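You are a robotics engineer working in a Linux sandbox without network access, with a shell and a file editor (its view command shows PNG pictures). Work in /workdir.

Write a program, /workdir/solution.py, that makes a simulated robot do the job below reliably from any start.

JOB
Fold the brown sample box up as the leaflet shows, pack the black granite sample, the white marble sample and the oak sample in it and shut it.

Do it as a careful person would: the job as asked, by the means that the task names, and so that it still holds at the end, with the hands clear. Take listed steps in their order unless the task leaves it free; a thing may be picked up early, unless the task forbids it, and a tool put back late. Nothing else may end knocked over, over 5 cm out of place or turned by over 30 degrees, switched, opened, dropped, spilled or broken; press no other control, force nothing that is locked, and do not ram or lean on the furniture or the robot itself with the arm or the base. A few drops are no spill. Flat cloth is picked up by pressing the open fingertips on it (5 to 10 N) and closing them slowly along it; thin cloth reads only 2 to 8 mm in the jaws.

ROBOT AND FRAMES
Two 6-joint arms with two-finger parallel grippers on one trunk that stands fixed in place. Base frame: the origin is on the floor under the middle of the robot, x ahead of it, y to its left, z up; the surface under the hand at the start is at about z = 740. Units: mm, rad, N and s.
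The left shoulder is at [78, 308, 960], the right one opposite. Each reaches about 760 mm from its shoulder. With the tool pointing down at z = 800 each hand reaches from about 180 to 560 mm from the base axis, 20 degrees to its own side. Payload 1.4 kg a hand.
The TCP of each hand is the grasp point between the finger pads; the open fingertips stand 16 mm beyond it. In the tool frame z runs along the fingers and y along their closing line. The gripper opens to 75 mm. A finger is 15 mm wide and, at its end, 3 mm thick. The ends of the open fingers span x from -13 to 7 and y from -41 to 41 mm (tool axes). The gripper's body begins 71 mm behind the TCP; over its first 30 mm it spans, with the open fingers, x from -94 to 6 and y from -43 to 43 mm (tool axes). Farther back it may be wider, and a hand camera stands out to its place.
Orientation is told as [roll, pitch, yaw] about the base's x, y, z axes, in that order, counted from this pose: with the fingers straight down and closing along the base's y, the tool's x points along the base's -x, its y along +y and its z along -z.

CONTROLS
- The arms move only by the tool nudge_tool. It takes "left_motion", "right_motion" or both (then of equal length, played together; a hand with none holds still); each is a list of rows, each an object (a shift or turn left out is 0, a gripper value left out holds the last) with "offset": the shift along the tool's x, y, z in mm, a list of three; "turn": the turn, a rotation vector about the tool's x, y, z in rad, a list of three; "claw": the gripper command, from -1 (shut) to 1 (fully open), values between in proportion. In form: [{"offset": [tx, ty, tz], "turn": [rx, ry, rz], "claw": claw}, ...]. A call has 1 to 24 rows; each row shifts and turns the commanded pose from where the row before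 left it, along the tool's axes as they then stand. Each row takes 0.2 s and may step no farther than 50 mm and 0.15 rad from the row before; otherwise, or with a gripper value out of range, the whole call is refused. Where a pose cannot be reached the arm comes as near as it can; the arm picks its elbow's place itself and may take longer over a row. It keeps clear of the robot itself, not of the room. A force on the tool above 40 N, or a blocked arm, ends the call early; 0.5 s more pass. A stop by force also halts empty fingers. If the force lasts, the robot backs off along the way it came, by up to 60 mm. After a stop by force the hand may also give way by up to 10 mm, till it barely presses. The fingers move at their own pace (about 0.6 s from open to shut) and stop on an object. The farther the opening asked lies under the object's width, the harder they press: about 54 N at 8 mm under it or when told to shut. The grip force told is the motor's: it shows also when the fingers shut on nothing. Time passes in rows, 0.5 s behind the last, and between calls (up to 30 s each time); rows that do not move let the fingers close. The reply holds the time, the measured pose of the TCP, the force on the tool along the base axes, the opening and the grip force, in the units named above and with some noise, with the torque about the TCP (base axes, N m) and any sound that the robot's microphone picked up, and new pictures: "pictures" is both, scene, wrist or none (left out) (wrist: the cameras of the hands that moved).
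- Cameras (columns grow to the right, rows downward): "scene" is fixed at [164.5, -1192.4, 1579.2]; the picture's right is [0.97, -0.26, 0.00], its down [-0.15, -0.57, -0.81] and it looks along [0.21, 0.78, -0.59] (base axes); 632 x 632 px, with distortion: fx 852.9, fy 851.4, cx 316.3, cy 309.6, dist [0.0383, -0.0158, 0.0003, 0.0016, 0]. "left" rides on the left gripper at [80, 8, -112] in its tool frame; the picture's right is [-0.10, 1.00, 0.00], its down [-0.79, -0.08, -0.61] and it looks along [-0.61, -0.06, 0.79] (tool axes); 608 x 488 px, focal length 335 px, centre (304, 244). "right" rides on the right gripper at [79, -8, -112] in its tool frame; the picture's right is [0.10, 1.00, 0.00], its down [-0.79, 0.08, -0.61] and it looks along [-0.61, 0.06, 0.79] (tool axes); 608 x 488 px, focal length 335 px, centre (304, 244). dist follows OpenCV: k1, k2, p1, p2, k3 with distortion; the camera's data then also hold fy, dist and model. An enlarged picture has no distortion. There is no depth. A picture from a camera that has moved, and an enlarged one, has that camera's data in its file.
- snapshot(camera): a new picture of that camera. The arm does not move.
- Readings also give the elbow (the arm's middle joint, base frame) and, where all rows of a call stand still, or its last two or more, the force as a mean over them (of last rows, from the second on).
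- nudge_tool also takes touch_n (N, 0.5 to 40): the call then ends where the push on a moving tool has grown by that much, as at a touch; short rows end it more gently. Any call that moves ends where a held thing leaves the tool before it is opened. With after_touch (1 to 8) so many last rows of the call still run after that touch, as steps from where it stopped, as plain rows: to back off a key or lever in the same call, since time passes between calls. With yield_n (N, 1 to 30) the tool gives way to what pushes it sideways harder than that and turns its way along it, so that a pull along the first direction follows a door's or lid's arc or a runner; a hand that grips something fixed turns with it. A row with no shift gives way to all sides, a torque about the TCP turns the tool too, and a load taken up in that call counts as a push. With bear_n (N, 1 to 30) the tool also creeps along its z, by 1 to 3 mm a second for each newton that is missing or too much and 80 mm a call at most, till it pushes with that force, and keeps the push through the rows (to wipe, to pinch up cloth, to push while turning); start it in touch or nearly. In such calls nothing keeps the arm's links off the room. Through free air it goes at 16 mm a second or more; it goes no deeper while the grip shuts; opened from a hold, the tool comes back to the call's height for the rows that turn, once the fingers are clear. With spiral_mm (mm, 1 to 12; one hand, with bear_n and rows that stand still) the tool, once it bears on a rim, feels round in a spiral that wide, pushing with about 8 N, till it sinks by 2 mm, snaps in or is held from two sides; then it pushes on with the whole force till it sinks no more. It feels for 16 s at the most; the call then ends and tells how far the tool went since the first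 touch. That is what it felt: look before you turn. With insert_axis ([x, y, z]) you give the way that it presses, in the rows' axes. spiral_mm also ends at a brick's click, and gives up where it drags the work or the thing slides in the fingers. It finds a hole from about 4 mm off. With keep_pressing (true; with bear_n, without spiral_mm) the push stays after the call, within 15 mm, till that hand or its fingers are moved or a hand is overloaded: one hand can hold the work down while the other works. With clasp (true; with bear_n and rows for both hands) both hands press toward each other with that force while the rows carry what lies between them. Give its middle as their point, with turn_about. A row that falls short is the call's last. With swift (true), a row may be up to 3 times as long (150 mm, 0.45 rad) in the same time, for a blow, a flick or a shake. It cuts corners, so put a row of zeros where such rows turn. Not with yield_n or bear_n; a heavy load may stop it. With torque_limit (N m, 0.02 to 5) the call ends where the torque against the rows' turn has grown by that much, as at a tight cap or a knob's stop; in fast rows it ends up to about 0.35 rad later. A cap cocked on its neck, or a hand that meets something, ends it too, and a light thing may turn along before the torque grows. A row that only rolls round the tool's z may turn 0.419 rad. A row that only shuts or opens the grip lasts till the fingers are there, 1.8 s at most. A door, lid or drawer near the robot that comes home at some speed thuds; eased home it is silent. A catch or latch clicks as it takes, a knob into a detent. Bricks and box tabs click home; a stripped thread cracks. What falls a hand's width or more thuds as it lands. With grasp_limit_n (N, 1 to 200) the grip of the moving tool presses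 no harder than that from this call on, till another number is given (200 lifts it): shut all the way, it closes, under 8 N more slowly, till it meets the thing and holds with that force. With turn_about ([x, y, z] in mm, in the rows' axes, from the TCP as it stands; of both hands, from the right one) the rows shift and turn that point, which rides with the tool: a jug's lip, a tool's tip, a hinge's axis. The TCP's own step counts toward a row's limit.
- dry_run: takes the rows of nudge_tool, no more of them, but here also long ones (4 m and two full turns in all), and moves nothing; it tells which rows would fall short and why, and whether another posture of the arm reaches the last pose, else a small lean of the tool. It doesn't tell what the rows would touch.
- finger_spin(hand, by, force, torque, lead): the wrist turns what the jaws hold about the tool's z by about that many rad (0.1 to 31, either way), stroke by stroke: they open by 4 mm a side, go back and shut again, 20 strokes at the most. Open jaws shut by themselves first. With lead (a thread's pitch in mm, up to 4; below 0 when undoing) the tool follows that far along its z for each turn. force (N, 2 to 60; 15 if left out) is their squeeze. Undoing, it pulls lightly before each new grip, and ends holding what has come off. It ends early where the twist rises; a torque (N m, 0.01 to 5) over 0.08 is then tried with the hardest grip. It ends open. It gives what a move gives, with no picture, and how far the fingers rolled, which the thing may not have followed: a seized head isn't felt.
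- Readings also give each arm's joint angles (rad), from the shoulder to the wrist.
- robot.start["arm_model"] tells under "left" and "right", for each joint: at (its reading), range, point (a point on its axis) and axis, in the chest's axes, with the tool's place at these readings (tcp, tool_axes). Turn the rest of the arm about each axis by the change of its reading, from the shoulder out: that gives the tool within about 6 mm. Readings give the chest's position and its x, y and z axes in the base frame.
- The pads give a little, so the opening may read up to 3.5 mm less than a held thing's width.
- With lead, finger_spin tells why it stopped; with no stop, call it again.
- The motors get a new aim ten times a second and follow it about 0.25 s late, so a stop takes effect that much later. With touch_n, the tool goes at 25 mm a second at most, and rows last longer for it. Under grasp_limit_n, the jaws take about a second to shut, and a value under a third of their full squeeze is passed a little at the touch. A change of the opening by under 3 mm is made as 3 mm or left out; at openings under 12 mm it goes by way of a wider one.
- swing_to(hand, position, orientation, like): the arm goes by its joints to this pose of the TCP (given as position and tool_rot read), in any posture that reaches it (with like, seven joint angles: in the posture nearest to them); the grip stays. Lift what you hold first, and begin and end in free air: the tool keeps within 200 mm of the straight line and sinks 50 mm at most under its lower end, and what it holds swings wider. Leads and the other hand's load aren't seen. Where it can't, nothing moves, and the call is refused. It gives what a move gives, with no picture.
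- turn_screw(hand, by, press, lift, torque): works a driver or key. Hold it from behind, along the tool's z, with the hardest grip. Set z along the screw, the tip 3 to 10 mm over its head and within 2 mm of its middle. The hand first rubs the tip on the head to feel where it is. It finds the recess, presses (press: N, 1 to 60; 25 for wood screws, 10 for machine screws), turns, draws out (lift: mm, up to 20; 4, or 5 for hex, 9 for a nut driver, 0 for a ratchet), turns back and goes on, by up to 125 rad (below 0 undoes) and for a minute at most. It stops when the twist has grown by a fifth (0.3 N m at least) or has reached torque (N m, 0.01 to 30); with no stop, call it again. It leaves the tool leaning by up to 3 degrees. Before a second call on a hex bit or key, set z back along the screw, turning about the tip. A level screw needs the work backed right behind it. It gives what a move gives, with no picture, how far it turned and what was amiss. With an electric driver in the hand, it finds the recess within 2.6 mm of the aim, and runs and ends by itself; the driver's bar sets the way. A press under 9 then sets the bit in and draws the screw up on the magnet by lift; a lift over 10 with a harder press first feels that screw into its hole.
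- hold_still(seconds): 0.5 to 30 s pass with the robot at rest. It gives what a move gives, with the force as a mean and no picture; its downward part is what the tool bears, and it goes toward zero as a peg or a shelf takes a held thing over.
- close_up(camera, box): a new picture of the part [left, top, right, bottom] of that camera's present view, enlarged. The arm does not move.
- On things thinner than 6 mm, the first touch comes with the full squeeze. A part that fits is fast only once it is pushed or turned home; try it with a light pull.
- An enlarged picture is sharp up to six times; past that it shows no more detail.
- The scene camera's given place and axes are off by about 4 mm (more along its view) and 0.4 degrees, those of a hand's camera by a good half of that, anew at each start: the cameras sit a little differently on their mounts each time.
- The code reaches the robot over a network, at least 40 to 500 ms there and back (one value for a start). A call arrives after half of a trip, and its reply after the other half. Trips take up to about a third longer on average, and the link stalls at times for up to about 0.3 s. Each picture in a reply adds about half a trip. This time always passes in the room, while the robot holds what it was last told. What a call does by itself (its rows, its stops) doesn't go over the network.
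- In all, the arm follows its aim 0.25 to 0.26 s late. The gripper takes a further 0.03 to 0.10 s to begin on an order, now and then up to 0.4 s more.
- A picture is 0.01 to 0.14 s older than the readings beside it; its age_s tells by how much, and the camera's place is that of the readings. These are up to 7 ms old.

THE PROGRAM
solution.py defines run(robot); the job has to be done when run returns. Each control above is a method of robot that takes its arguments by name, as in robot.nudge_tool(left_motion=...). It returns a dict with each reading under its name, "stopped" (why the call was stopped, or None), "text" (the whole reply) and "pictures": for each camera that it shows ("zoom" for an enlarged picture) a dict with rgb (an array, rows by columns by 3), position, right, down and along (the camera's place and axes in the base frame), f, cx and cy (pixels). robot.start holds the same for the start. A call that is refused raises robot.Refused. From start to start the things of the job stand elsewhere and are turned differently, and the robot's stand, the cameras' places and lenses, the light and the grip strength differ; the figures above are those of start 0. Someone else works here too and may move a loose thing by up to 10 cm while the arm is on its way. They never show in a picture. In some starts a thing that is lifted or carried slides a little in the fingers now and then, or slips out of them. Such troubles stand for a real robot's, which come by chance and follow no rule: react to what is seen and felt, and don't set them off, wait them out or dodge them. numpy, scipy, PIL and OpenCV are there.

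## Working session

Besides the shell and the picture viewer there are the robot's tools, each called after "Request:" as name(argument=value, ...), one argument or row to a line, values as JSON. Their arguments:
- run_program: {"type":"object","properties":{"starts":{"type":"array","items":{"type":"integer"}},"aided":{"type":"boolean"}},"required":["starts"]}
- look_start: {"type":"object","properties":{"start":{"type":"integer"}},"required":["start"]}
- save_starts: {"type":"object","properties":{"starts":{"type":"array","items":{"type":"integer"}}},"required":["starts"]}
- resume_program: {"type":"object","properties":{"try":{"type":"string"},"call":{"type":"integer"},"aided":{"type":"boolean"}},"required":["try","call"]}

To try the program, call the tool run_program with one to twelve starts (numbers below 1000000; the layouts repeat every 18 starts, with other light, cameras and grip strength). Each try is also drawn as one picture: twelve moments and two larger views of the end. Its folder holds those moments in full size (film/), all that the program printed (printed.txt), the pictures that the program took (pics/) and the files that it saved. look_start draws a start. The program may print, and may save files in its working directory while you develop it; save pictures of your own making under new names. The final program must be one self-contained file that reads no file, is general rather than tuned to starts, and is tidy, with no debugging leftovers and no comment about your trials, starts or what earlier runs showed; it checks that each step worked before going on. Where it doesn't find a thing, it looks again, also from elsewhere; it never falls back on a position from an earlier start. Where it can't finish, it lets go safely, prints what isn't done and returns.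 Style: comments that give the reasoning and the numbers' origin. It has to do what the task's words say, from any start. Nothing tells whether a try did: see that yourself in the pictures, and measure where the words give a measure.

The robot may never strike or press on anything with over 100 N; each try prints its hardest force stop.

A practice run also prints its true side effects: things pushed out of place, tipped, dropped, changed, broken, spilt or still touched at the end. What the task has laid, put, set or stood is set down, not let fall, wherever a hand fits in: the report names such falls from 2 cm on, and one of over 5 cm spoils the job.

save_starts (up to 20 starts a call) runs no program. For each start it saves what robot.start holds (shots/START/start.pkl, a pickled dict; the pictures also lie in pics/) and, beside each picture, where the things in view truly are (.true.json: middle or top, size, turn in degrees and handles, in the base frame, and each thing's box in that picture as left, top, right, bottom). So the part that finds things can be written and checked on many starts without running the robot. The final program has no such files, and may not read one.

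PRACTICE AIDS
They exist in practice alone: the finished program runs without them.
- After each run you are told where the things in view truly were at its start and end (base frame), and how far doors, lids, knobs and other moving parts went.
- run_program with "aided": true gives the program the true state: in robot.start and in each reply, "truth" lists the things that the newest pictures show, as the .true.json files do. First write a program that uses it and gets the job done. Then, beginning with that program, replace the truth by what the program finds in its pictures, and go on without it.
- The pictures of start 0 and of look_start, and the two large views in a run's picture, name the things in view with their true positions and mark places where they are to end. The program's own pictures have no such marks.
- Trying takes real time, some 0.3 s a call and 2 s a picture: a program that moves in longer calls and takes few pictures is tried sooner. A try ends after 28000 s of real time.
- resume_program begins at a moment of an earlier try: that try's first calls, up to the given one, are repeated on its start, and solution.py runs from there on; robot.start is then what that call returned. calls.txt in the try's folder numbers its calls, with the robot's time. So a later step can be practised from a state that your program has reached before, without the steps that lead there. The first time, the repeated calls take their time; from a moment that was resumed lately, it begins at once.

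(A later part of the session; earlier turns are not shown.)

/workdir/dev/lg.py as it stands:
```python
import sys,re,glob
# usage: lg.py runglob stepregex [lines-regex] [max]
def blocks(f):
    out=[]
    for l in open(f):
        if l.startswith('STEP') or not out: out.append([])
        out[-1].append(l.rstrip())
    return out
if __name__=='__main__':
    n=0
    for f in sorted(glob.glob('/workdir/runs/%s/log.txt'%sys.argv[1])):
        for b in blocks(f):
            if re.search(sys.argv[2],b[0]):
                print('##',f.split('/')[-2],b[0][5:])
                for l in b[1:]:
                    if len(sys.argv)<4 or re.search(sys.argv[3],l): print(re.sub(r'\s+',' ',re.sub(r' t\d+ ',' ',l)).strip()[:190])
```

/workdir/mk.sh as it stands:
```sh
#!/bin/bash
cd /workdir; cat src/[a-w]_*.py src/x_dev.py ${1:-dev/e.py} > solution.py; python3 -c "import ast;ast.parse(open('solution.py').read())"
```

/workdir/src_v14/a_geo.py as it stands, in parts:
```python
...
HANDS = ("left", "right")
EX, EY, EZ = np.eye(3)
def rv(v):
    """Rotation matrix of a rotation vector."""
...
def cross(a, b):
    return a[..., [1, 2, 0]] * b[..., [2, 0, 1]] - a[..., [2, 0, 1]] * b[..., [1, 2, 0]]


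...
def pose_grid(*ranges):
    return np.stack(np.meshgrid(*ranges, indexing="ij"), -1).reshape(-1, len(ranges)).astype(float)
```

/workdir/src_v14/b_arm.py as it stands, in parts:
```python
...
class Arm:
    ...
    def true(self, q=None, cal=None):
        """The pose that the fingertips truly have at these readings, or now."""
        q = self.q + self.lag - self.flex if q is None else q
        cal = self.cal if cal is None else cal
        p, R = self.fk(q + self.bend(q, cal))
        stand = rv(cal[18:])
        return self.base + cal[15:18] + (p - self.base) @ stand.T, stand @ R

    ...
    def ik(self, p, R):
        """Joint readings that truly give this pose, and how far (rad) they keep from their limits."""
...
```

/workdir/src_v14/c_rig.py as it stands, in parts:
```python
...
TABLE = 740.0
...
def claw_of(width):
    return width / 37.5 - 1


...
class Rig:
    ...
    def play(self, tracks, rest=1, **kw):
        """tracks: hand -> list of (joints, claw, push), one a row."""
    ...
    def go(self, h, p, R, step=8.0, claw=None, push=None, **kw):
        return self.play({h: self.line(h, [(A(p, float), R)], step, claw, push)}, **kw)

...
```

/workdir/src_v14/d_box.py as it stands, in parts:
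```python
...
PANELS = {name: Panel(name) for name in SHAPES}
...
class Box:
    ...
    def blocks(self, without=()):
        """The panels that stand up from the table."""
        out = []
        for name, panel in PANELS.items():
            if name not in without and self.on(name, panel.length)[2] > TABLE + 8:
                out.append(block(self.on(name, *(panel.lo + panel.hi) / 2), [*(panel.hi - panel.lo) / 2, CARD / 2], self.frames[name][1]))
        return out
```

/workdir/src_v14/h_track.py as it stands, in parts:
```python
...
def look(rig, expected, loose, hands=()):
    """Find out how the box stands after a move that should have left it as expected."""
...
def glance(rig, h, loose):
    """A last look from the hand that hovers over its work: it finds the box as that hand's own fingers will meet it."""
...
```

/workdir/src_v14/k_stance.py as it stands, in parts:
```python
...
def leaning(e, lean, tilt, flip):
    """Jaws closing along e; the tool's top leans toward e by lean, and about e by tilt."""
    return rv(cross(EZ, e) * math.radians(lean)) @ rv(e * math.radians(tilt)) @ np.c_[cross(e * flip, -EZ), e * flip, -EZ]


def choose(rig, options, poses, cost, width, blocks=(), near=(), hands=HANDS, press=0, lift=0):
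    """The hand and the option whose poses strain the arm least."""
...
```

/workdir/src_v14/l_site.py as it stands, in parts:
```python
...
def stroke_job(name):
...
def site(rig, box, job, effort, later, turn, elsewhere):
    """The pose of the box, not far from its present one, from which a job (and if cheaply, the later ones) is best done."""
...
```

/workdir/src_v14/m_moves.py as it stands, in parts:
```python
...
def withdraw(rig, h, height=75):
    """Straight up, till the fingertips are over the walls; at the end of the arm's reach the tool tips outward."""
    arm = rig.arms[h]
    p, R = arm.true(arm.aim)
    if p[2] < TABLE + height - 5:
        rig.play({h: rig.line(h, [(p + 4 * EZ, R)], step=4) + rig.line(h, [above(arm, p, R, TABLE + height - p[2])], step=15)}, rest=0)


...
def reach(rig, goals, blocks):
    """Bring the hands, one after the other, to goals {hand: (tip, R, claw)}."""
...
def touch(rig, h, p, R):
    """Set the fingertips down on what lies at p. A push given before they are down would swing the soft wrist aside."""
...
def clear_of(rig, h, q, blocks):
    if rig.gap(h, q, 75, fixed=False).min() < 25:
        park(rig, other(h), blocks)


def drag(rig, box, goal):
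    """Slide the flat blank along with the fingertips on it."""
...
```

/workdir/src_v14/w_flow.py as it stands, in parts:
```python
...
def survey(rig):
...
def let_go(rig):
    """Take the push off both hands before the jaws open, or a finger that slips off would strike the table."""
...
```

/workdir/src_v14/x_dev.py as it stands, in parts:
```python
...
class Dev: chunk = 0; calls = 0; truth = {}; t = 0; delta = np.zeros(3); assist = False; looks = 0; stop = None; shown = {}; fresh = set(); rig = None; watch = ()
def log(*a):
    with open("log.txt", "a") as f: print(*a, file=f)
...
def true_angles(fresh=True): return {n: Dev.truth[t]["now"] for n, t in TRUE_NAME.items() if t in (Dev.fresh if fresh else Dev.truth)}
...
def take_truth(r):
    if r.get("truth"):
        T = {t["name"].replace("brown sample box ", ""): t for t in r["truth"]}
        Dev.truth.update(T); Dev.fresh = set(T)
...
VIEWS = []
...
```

```bash
cd /workdir && python3 dev/pry.py '07[367]*' nw fw | fold -w 4000; echo; python3 dev/lg.py '077_start82' 'near wing' | head -60
```

```text
('n', 'h', 'flip') flap,r,-1:28/29 fs,l,-1:2/2 fs,l,1:1/2 fs,r,-1:37/44 fs,r,1:12/14 fw,r,-1:11/14 fw,r,1:29/41 ns,l,-1:4/4 ns,r,-1:5/5 ns,r,1:41/53 nw,r,-1:18/38 nw,r,1:13/21 top,l,1:5/5 top,r,1:27/27
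('sb',) 0:181/218 1:32/48 2:15/20 3:0/5 4:3/5 5:2/3
('g',) 5:3/3 6:5/9 7:7/8 8:28/39 9:32/40 10:29/42 11:22/33 12:35/40 13:21/27 14:26/32 15:19/20 16:4/4 20:2/2
('tilt',) -15:2/2 -10:8/10 -5:38/40 0:141/187 5:41/52 10:1/5 15:2/3
073_36 fw r 1 0 61.9 53.3 11 24 -0.5 -1.7 10.7 -1 | 073_36 fw r 1 0 61.9 55.4 8 22 -1.9 -1.6 14.8 0 | 073_36 fw r -1 0 67.9 59.5 11 22 -0.9 -1.3 13 -1 | 073_36 fw r 1 0 67.6 59 7 23 -0.5 -1 12.5 1 | 073_36 fw r 1 0 61.9 53.3 14 24 -1.3 -1.4 14 0 | 073_36 fw r 1 5 61.9 53.3 8 22 -1.1 -1.3 13 6 | 073_36 fw r 1 0 61.1 53 14 22 -1.1 -1.4 34.3 23 | 073_36 nw r -1 15 61.9 52 8 24 1.6 0.8 8.6 -1 | 073_36 nw r -1 10 61.9 53 11 22 0.9 0.6 13.8 4 | 073_36 nw r -1 15 67.6 57.7 9 23 1.2 0.5 34.3 24 | 073_38 fw r 1 0 62.5 54 12 23 -1.3 -1.5 10 5 | 073_38 fw r 1 0 61.2 54 9 24 -1.3 -2.1 34.8 19 | 073_38 nw r 1 5 61 51.5 10 24 1.4 1 34.2 18 | 073_41 fw r 1 0 62.8 54.5 13 22 1.5 1.5 15.2 2 | 073_41 fw r -1 0 61.2 51.8 12 21 1.9 1.7 15.2 13 | 073_41 nw r -1 0 62.1 53.1 10 22 2.4 2.2 8.5 0 | 073_41 nw r -1 0 62.1 51.1 8 24 1.8 1.3 34.5 17 | 073_45 fw r -1 0 61.6 53.5 13 21 -0 -1.6 15.7 7 | 073_45 fw r -1 0 61.9 53.5 12 22 -0.4 -1.9 35 18 | 073_45 nw r 1 0 61.9 51.1 9 21 0.5 -0.5 8 -1 | 073_45 nw r 1 0 61.2 50 10 20 0.7 -0.1 7.3 8 | 073_45 nw r 1 0 61.6 53.2 8 24 0.2 -0.5 34.3 27 | 073_47 fw r 1 0 59.8 54.6 12 23 -0.5 0.2 10.8 6 | 073_47 fw r 1 0 61.4 56.7 5 25 -0.4 0.4 34.4 18 | 073_47 nw r 1 0 61.1 51.1 11 21 0.5 0.4 35.3 18 | 073_48 fw r -1 0 59.9 52 15 22 1.1 -0.7 35.3 21 | 073_48 nw r 1 0 61.7 52.7 10 19 -0.1 -0.9 34.7 19 | 073_49 fw r 1 0 62.7 54.3 9 22 0.1 -1 34.5 20 | 073_49 nw r 1 5 60.9 51.5 9 24 1.7 -0 35 19 | 073_49 nw r 1 0 74.8 61.8 9 17 1.5 1.1 39.4 42 | 073_53 fw r 1 0 62.6 56.6 9 21 0.2 0.8 11.5 15 | 073_53 nw r -1 0 61.9 51.3 10 23 2.4 1.6 34.7 20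 | 076_55 fw r 1 0 62.6 53.6 13 24 0.3 0.1 9.9 18 | 076_55 nw r 1 0 62.1 48.6 14 22 1.9 2 34.5 20 | 076_55 nw r 1 0 74.6 63.9 8 19 1.8 2 42.7 42 | 076_57 fw r 1 0 62.6 53.2 15 24 -1.2 -0.3 13 1 | 076_57 fw r -1 0 61.4 52.8 20 22 -1 -0.1 12.8 6 | 076_57 fw r 1 0 67.2 57.8 13 23 -1.1 -0.9 34.8 23 | 076_57 nw r -1 0 61.6 52.6 9 20 0.3 0.4 9.6 0 | 076_57 nw r -1 0 62 53.6 11 24 0.3 -0.1 11.6 2 | 076_57 nw r -1 0 68 58.2 10 22 0.3 0.3 34.8 24 | 076_58 fw r 1 0 60 55.1 12 24 0.7 1.1 11.4 8 | 076_58 fw r 1 0 61.9 54 13 24 0.5 1.1 34.6 20 | 076_58 nw r -1 0 61.9 52.4 14 26 1.2 -1.1 35 19 | 076_60 fw r 1 0 61.6 53.8 9 21 0.3 -0.7 16.8 7 | 076_60 fw r 1 0 61.6 52.2 8 22 0.7 -1.1 34.7 21 | 076_60 nw r 1 5 62.1 50.6 8 23 1 -1 10.8 0 | 076_60 nw r 1 0 62.1 48.8 10 24 1.1 -1.5 6.9 0 | 076_60 nw r 1 0 68.1 58 9 17 1 -0.4 35.2 24 | 076_62 fw r -1 0 62.6 53.6 13 23 1.8 1.1 11.1 3 | 076_62 fw r -1 0 61.9 52.5 20 22 1.4 1.2 15.6 15 | 076_62 nw r 1 5 61.5 50 9 21 1.9 1.7 10.4 0 | 076_62 nw r 1 5 61.9 50.2 8 21 1.9 1.6 4.9 0 | 076_64 fw r 1 0 59.7 53.4 12 21 -0.9 -3.2 11.7 6 | 076_64 fw r 1 0 62 56.2 10 21 -1 -2.8 34.3 21 | 076_64 nw r 1 0 62 51.5 10 22 1.1 -0.5 6.6 1 | 076_64 nw r -1 0 61.6 55 6 23 1 -0.7 34.7 18 | 076_69 fw r 1 0 62.7 55.4 14 22 -0.3 -0.9 9.5 6 | 076_69 fw r 1 0 61.8 54.3 9 23 -0.4 -1.3 34.3 21 | 076_69 nw r 1 0 61.4 52.1 15 22 -0.9 -1.3 35.9 19 | 076_78 fw r 1 0 61.8 54.3 10 22 0.3 -0.9 21 16 | 076_78 nw r 1 5 62.1 52.2 8 21 0.8 -0.5 9.3 0 | 076_78 nw r 1 5 61.8 57.3 6 24 0.5 -2.2 11.7 0 | 076_78 nw r 1 0 68.1 58.8 7 21 0.5 -1.2 25.8 19 | 077_72 fw r -1 -5 61.4 53.4 12 22 1.2 1.2 9 6 | 077_72 fw r -1 -5 61.8 53.4 10 24 1 0.9 11.2 14 | 077_72 nw r -1 5 61.8 52.5 14 22 2.4 2.1 34.6 20 | 077_73 fw r 1 0 61.6 51.7 12 22 0.2 0 7.5 14 | 077_73 nw r -1 -5 62 51.7 13 22 1.5 0.9 34.3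 20 | 077_76 fw r 1 0 61.5 54.2 15 25 0.4 0.2 8.2 18 | 077_76 nw r -1 0 61.8 52.2 16 24 1.4 0.9 34.8 22 | 077_77 fw r 1 0 62.1 54.3 14 23 1.1 0.7 11.9 4 | 077_77 fw r 1 0 61.6 54 6 24 1.1 0.7 34.6 17 | 077_77 nw r -1 0 61.3 53.2 9 23 1.9 1.9 10.5 1 | 077_77 nw r -1 0 61.8 54.8 6 22 2.1 2.2 11.3 0 | 077_77 nw r -1 0 67.8 56.7 14 19 2.3 2.1 13.2 0 | 077_77 nw r -1 0 68 58.3 11 23 2 2 18.1 4 | 077_77 nw r -1 0 62.1 51.8 11 20 2.2 1.6 34.8 18 | 077_79 fw r 1 0 61.8 52.5 8 22 0.9 -0.3 34.9 18 | 077_79 nw r -1 0 61.4 52.2 8 22 0.9 0.2 16.3 22 | 077_80 fw r 1 0 61.6 52.4 13 23 -0.2 -0.6 11.1 6 | 077_80 fw r 1 0 61.2 52.9 8 
21 -0.1 -0.6 34.9 21 | 077_80 nw r -1 0 61.6 52.2 8 22 1.6 1.9 8.2 0 | 077_80 nw r -1 0 61.8 53.9 5 22 1.8 1.5 11.5 6 | 077_80 nw r -1 0 67 59.8 11 22 1.8 1.6 35.9 30 | 077_81 fw r -1 0 61.7 52.6 12 22 -0 -1.6 11.2 5 | 077_81 fw r -1 0 61.2 51.5 12 22 -0.4 -2.2 6.7 10 | 077_81 nw r -1 0 61.6 53.6 13 22 0.8 -0.1 16 3 | 077_81 nw r -1 0 61 54 8 20 0.8 0.1 13.9 2 | 077_81 nw r -1 0 68 59.2 10 22 0.6 -0.2 13 25 | 077_82 fw r 1 0 61.7 53.9 14 22 -0.5 -2.1 13.6 4 | 077_82 fw r 1 0 61.3 55.6 12 23 -0.6 -2.5 35 22 | 077_82 nw r -1 0 60.4 51.8 9 22 0.8 -0.5 10.8 0 | 077_82 nw r -1 0 62 51 10 23 0.6 -0.4 8.4 0 | 077_82 nw r -1 0 67.2 58.5 10 23 0.5 -0.6 11.5 0 | 077_82 nw r -1 0 67.6 58.4 6 22 0.6 -0.6 12.7 0 | 077_82 nw r -1 0 62 51.6 10 19 0.7 -0.5 10.8 0 | 077_82 nw r -1 0 61.9 49.7 11 16 1.1 0.4 7 0 | 077_86 fw r 1 0 61.6 54.3 9 22 -0.6 -2 11 0 | 077_86 fw r -1 0 61.4 54.1 12 23 -0.3 -1.5 12 0 | 077_86 fw r 1 0 67.6 59.5 11 22 0 -1.1 12.9 0 | 077_86 fw r 1 5 67.3 59.9 6 22 0.4 -1.2 11 1 | 077_86 fw r -1 0 61.6 54.3 10 22 0.1 -0.9 11.8 10 | 077_86 nw r -1 -10 61.9 46.9 10 20 2.3 0.9 35 18 | 077_87 fw r 1 0 61.5 52.2 12 24 0.1 -0.4 10.8 24 | 077_87 nw r -1 5 61.8 51.9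 11 22 0.9 0.6 6.9 0 | 077_87 nw r -1 0 61.5 53.4 6 24 0.4 0.2 21.6 13 | 077_87 nw r -1 5 74.7 64.8 9 17 0.7 0.9 39.6 42 | 077_88 fw r 1 0 61.6 54.4 12 24 -0.4 0 34.9 18 | 077_88 nw r 1 0 61.6 52.6 11 23 1.3 1.3 29.9 22 | 077_96 fw r 1 0 61.7 52.2 12 21 -0.2 -1.5 13.7 4 | 077_96 fw r 1 0 61 53.3 9 22 -0 -1.2 34.7 18 | 077_96 nw r -1 10 61.7 51.8 13 22 0.9 0.3 11.2 0 | 077_96 nw r -1 5 61.7 54.5 9 22 0.2 -0.9 34.6 20 | 
## 077_start82 near wing call 433 t862
choose right 0 [ 0. 0. -1. -44.]
435 r(-100,-203,74.4) e(1,2,1) w60.4 g0 F-1
glance r [-1.4 0.2 -0.3] 0.98
437 r(-102,-204,8.6) e(-1,1,0) w60.4 g0 F3
438 r(-102,-204,0.8) e(-0,1,3) w60.4 g0 F7
439 r(-101,-207,-0.5) e(1,-2,-0) w51.8 g9 F22
440 r(-78,-205,4.3) e(14,1,-13) w10.8 g0 F18
441 r(-110,-204,1.6) e(-4,2,2) w61.2 g0 F3
442 r(-105,-208,74.0) e(1,-2,-1) w61.2 g0 F-2
445 r(-118,-95,184.5) e(-2,-1,1) w75.0 g0 F-2
look 446 rr [0.98, 0.97] [ 343.2 -197.7 7.9] nw0 | err [0.1 0.7 0.5] cpu0.5
## 077_start82 near wing call 446 t888 setbacks 1
choose right 3 [ 15. 0. -1. -44.]
448 r(-103,-218,73.0) e(-2,2,-1) w62.0 g0 F2
glance r [-1. 0.9 -0.1] 0.95
450 r(-104,-220,8.8) e(-3,-0,0) w62.0 g0 F3
451 r(-103,-218,0.6) e(-2,1,3) w61.8 g0 F9
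452 r(-102,-221,-0.4) e(2,-3,0) w51.0 g10 F23
453 r(-79,-221,3.6) e(13,0,-13) w8.4 g0 F17 box(-2,-3,-0)^0
454 r(-110,-220,1.5) e(-3,1,2) w61.1 g0 F2 box(-3,-3,-0)^0
455 r(-103,-223,74.5) e(4,-2,-0) w61.2 g0 F-3 box(-3,-3,-0)^0
458 l(-32,-41,67.1) e(2,3,-5) w75.0 g0 F2 box(-3,-3,-0)^0
look 459 rl [0.98, 0.95] [ 340.8 -200.1 7.1] nw0 | err [ 0.7 0.4 -0.3] cpu0.8
## 077_start82 near wing call 459 t912 setbacks 2
choose right 3 [ 0. 0. -1. -44.]
461 l(151,330,120.8) e(150,-254,-39) w75.0 g0 F-1
462 l(0,583,158.5) e(-2,-1,-1) w75.0 g0 F0
464 r(-100,-206,72.9) e(-2,-1,-1) w67.2 g0 F-1
glance r [-1.3 2.7 0.3] 0.97
466 r(-98,-206,8.4) e(1,-1,0) w67.2 g0 F3 box(0,-3,-0)^0
467 r(-99,-205,0.5) e(-0,-0,3) w67.2 g0 F8 box(0,-3,-0)^0
468 r(-98,-208,-0.6) e(0,-3,0) w58.5 g10 F23 box(-1,-3,-1)^0
469 r(-74,-208,4.7) e(13,1,-13) w11.5 g0 F16 box(-2,-5,-1)^0
470 r(-107,-206,1.4) e(-4,2,2) w67.4 g0 F4 box(-2,-4,-1)^0
471 r(-101,-209,75.7) e(2,-1,1) w67.5 g0 F-4 box(-2,-4,-1)^0
474 r(-114,-110,193.8) e(-3,-2,0) w75.0 g0 F-3 box(-2,-4,-1)^0
look 475 rr [0.98, 0.97] [ 337.2 -201.2 6.9] nw0 | err [-0.8 0.2 0.5] cpu0.5
## 077_start82 near wing call 475 t944 setbacks 3
choose right 2 [-15. 0. -1. -44.]
choose right 2 [-15. 0. -1. -44.]
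site [ 337.2 -201.2 6.9] [317.2 -71.2 16.9] [0, 0] [0, 18, 0]
choose right 1 ('far side', 0.5, -30, 0, 1)
477 r(-13,-109,145.0) e(-105,-79,69) w40.0 g0 F-1
478 r(92,-31,75.5) e(-0,-1,-1) w40.0 g0 F1
glance r [ 0.5 1. -0.3] 0.84
480 r(87,-33,21.2) e(-5,-3,-0) w40.0 g0 F3
481 r(88,-32,17.9) e(-3,-2,-4) w2.6 g14 F1
482 r(86,119,21.2) e(-4,2,-0) w2.6 g14 F0 box(-12,133,10)^1
483 r(86,119,21.1) e(-4,2,-0) w39.6 g0 F1 box(-12,133,10)^0
484 r(87,119,72.5) e(-3,2,-2) w39.6 g0 F-4 box(-12,133,10)^0
487 r(6,-32,154.9) e(-1,-2,2) w74.6 g0 F-0 box(-6,4,-1)^0
look 488 rr [0.82, 0.97] [315.3 -65.5 16.9] | err [5.2 3.9 0.5] cpu0.9
## 077_start82 near wing call 488 t972 setbacks 3
choose right 5 [-15. 0. -1. -44.]
490 r(-59,-138,117.3) e(39,52,44) w67.6 g0 F0 box(-6,-2,-1)^0
491 r(-101,-189,73.7) e(-3,1,0) w67.6 g0 F-1 box(-6,-2,-1)^0
glance r [-3.8 -1.5 0.2] 0.99
493 r(-101,-189,8.7) e(-2,1,0) w67.6 g0 F2
494 r(-100,-189,0.6) e(-2,1,3) w67.6 g0 F10
```

```bash
cd /workdir && cat > dev/e_pry.py <<'EOF'
def pry_trials(rig, name, n):
    rng = np.random.default_rng(int(Dev.t))
    box = rig.box
    edge = PANELS[name].length
    for flip in (1, -1):
        inside = 16; wide = inside + edge + 7
        o, Rp = box.frames[name]; e, along = Rp[:, 0], Rp[:, 1]
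        def pose(v, lean, tilt, flip):
            R = leaning(e, lean, tilt, flip)
            return o + v * along - inside * e + flip * R[:, 1] * wide / 2 + (1.5 + 6.4 * abs(R[2, 0])) * EZ, R
        cost, h, (v, tilt, flip, end), q = choose(rig, pose_grid((0,), range(-25, 26, 5), (flip,), (-10,)),
            lambda v, tilt, flip, end: [pose(v, lean, tilt, flip) for lean in (2.7, end)], lambda v, tilt, flip, end: 0.9 * abs(tilt), wide, box.blocks(), press=26)
        if cost > 30: continue
        arm = rig.arms[h]
        def row(lean, width, claw, press, share=1.0, pull=0.0, deep=0.0):
            R = rv(cross(EZ, e) * math.radians(lean)) @ R0
            half = flip * R[:, 1] * width / 2
            return arm.ik(heel + half - deep * EZ, R)[0], claw_of(claw), np.r_[-press * EZ - pull * e, cross(half, share * press * EZ)]
        def state():
            p, R = arm.true(); half = flip * R[:, 1] * arm.width / 2
            return [(p - half)[2] - TABLE, (p + half)[2] - TABLE, (p - half - o) @ e, arm.width, arm.grip, arm.force[2], math.degrees(math.asin(R[2, 0])), true_angles(False).get(name, -99)]
        try:
            p, R = pose(v, 2.7, tilt, flip)
            clear_of(rig, h, q, box.blocks())
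            reach(rig, {h: (p + 72 * EZ, R, claw_of(wide))}, box.blocks())
            for k in range(n):
                if k % 4 == 0:
                    withdraw(rig, h)
                    box = glance(rig, h, {}); VIEWS.clear()
                    o, Rp = box.frames[name]; e, along = Rp[:, 0], Rp[:, 1]
                lean0 = (1, 6, 3.5, 2.2, 4.7)[k % 5] + rng.uniform(-0.4, 0.4); sq = rng.choice([11, 15, 19]); press = rng.choice([20, 26])
                p, R0 = touch(rig, h, *pose(v, lean0, tilt, flip))
                S = [state()]
                heel = p - flip * R0[:, 1] * arm.width / 2
                rig.play({h: [row(0, arm.width, wide, press * t, 0.5, deep=1.2 * t) for t in (0.3, 0.7, 1)]}, rest=0); S.append(state())
                rig.play({h: [row(0, arm.width, 0, press, 0.5, deep=1.2)]}, rest=6, grasp_limit_n=float(sq)); S.append(state())
                p, R0 = arm.true(); heel, w = p - flip * R0[:, 1] * arm.width / 2, arm.width
                if w > edge + 4:
                    rig.play({h: [row(lean, w, w - 10, press) for lean in (0, -4, -7.5)]}, rest=0); S.append(state())
                    rig.play({h: [row(-7.5, w, w - 10, press)]}, rest=3); S.append(state())
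                with open("pry.txt", "a") as f: print(repr(dict(name=name, h=h, flip=flip, tilt=tilt, lean0=lean0, sq=sq, press=press, S=np.round(S, 2).tolist())).replace("np.float64", "").replace("np.int64", ""), file=f)
                rig.play({h: [row(-3, arm.width, arm.width + 4, 6)]}, rest=0, grasp_limit_n=200)
                rig.go(h, pose(v, 2.7, tilt, flip)[0] + 15 * EZ, R, step=20, claw=claw_of(wide), rest=0)
            withdraw(rig, h)
        except (Failed, Moved) as ex:
            log("FAILED", repr(ex)); let_go(rig); box = look(rig, rig.box, {}, HANDS)


def run(robot):
    take_truth(robot.start)
    Dev.rig = rig = Rig(robot)
    survey(rig)
    for name in ("near wing", "far wing"):
        where = stroke_job(name)
        goal = site(rig, rig.box, where, lambda b: 0, [stroke_job("far wing")], False, False)
        if (goal != rig.box.pose).any():
            try: list(drag(rig, rig.box, goal))
            except (Failed, Moved) as ex: log("FAILED", repr(ex)); let_go(rig); look(rig, rig.box, {}, HANDS)
        pry_trials(rig, name, 10)
    print("t", Dev.t)
EOF
./mk.sh dev/e_pry.py; cat dev/sm.sh; sed -n 1,60p dev/smoke.py
```

```text
#!/bin/bash
# smoke several layouts, two at a time; show sites and dear choices
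cd /workdir; export OMP_NUM_THREADS=1
echo $@ | tr ' ' '\n' | xargs -P2 -I{} python3 dev/smoke.py {} >/dev/null
for n in $@; do echo "== $n"; awk '/^STEP/{s=$2" "$3" "$4} /site|FAILED|Error|END/{print s":"$0} /stance|choose/{if($3>30)print s":"$0}' /tmp/smoke/$n/log.txt | sed 's/  */ /g; s/ call.*: / : /' | cut -c1-150; done
# kinematic smoke test: perfect tracking, drawn pictures, every move does what is expected
UPTO='x'
exec(open('/workdir/dev/lib.py').read())
os.makedirs(sys.argv[1],exist_ok=True); os.chdir(sys.argv[1]); os.system('rm -f log.txt *.pkl')
n=int(sys.argv[1]); T=start_truth(n); b=T['brown sample box']
W=dict(box=Box([*b['centre'][:2],b['yaw']%360-180]))
S={k:A([*t['centre'],t['yaw']]) for k in SAMPLES for m,t in T.items() if m.startswith(k)}
S0=S['white'][:3].copy()
FOOT=A([footprint(W['box'])[:,0].max()+38,W['box'].pose[1]-20,740])
def render(rig,h):
    c=Camera(rig,h,rig.arms[h].q+rig.arms[h].lag); im=np.full((*c.open.shape,3),(120,128,120),np.uint8); box=W['box']
    def poly(P,col,edge=False):
        uv=cv2.convexHull(((c.project(P)-.5)*8).astype(np.int32)); cv2.fillConvexPoly(im,uv,col,cv2.LINE_AA,3)
        if edge: cv2.polylines(im,[uv],True,(120,90,60),1,cv2.LINE_AA,3)
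    for y in range(-210,210,30):
        for u in range(0,280,40):
            P=FOOT+pose_grid((u,u+41),(y,y+31),[0])@Ry(-64).T
            if ((P-c.p)@c.R[:,2]).min()>30: poly(P,(235,230,235))
    t=T.get('sample board',dict(yaw=S['white'][3],centre=S0-16*EZ)); poly(pose_grid((-50,50),(-130,130),(-6,6))@Rz(t['yaw']).T+t['centre'],(200,165,120))
    for name in sorted(PANELS,key=lambda m:box.on(m,PANELS[m].length/2)[2]): poly(A([box.on(name,*p) for p in PANELS[name].outline]),(200,158,110),abs(box.angles[name])>5)
    for k,col in zip(SAMPLES,((30,30,30),(220,215,220),(200,135,75))):
        if box.angles['lid']<60: poly(pose_grid((-30,30),(-25,25),(-10,10))@Rz(S[k][3]).T+S[k][:3],col)
    return im
def _call(self,name,**kw):
    for a in self.arms.values(): a.q=a.aim.copy(); a.width=max((a.claw+1)*37.5,W.get('held',0))
    if any(a.push is not None and a.push[2]<-23 and a.claw<-.9 for a in self.arms.values()): self.clicked=True
    return dict(stopped=None,text='t:',pictures={kw['camera']:dict(rgb=render(self,kw['camera']))} if name=='snapshot' else {},t=Dev.t+.8+.2*max([len(v) for k,v in kw.items() if 'motion' in k and name!='dry_run']+[0]))
@wrap('look')
def _(old,rig,expected,*a,**k):
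    W['box']=expected; return old(rig,expected,*a,**k)
@wrap('pack')
def _(old,rig,box,kind):
    g=old(rig,box,kind); yield next(g)
    W['held']=49.5
    try: next(g,None)
    finally: W['held']=0
@wrap('hold_down')
def _(old,rig,*a):
    if 'front' in rig.loose: W['box']=W['box'].folded(LATCHED); W['held']=9
    return old(rig,*a)
@wrap('withdraw')
def _(old,rig,h,*a):
    p=rig.arms[h].tip()
    if W.get("held",0)>40 and np.linalg.norm(p-W["box"].o)<70 and p[2]<760 and [k for k in SAMPLES if S[k][2]>760]:
        k=[k for k in SAMPLES if S[k][2]>760][0]; S[k]=A([*p[:2],753,W['box'].pose[2]])
    return old(rig,h,*a)
dev_run(FakeRobot(n))
```

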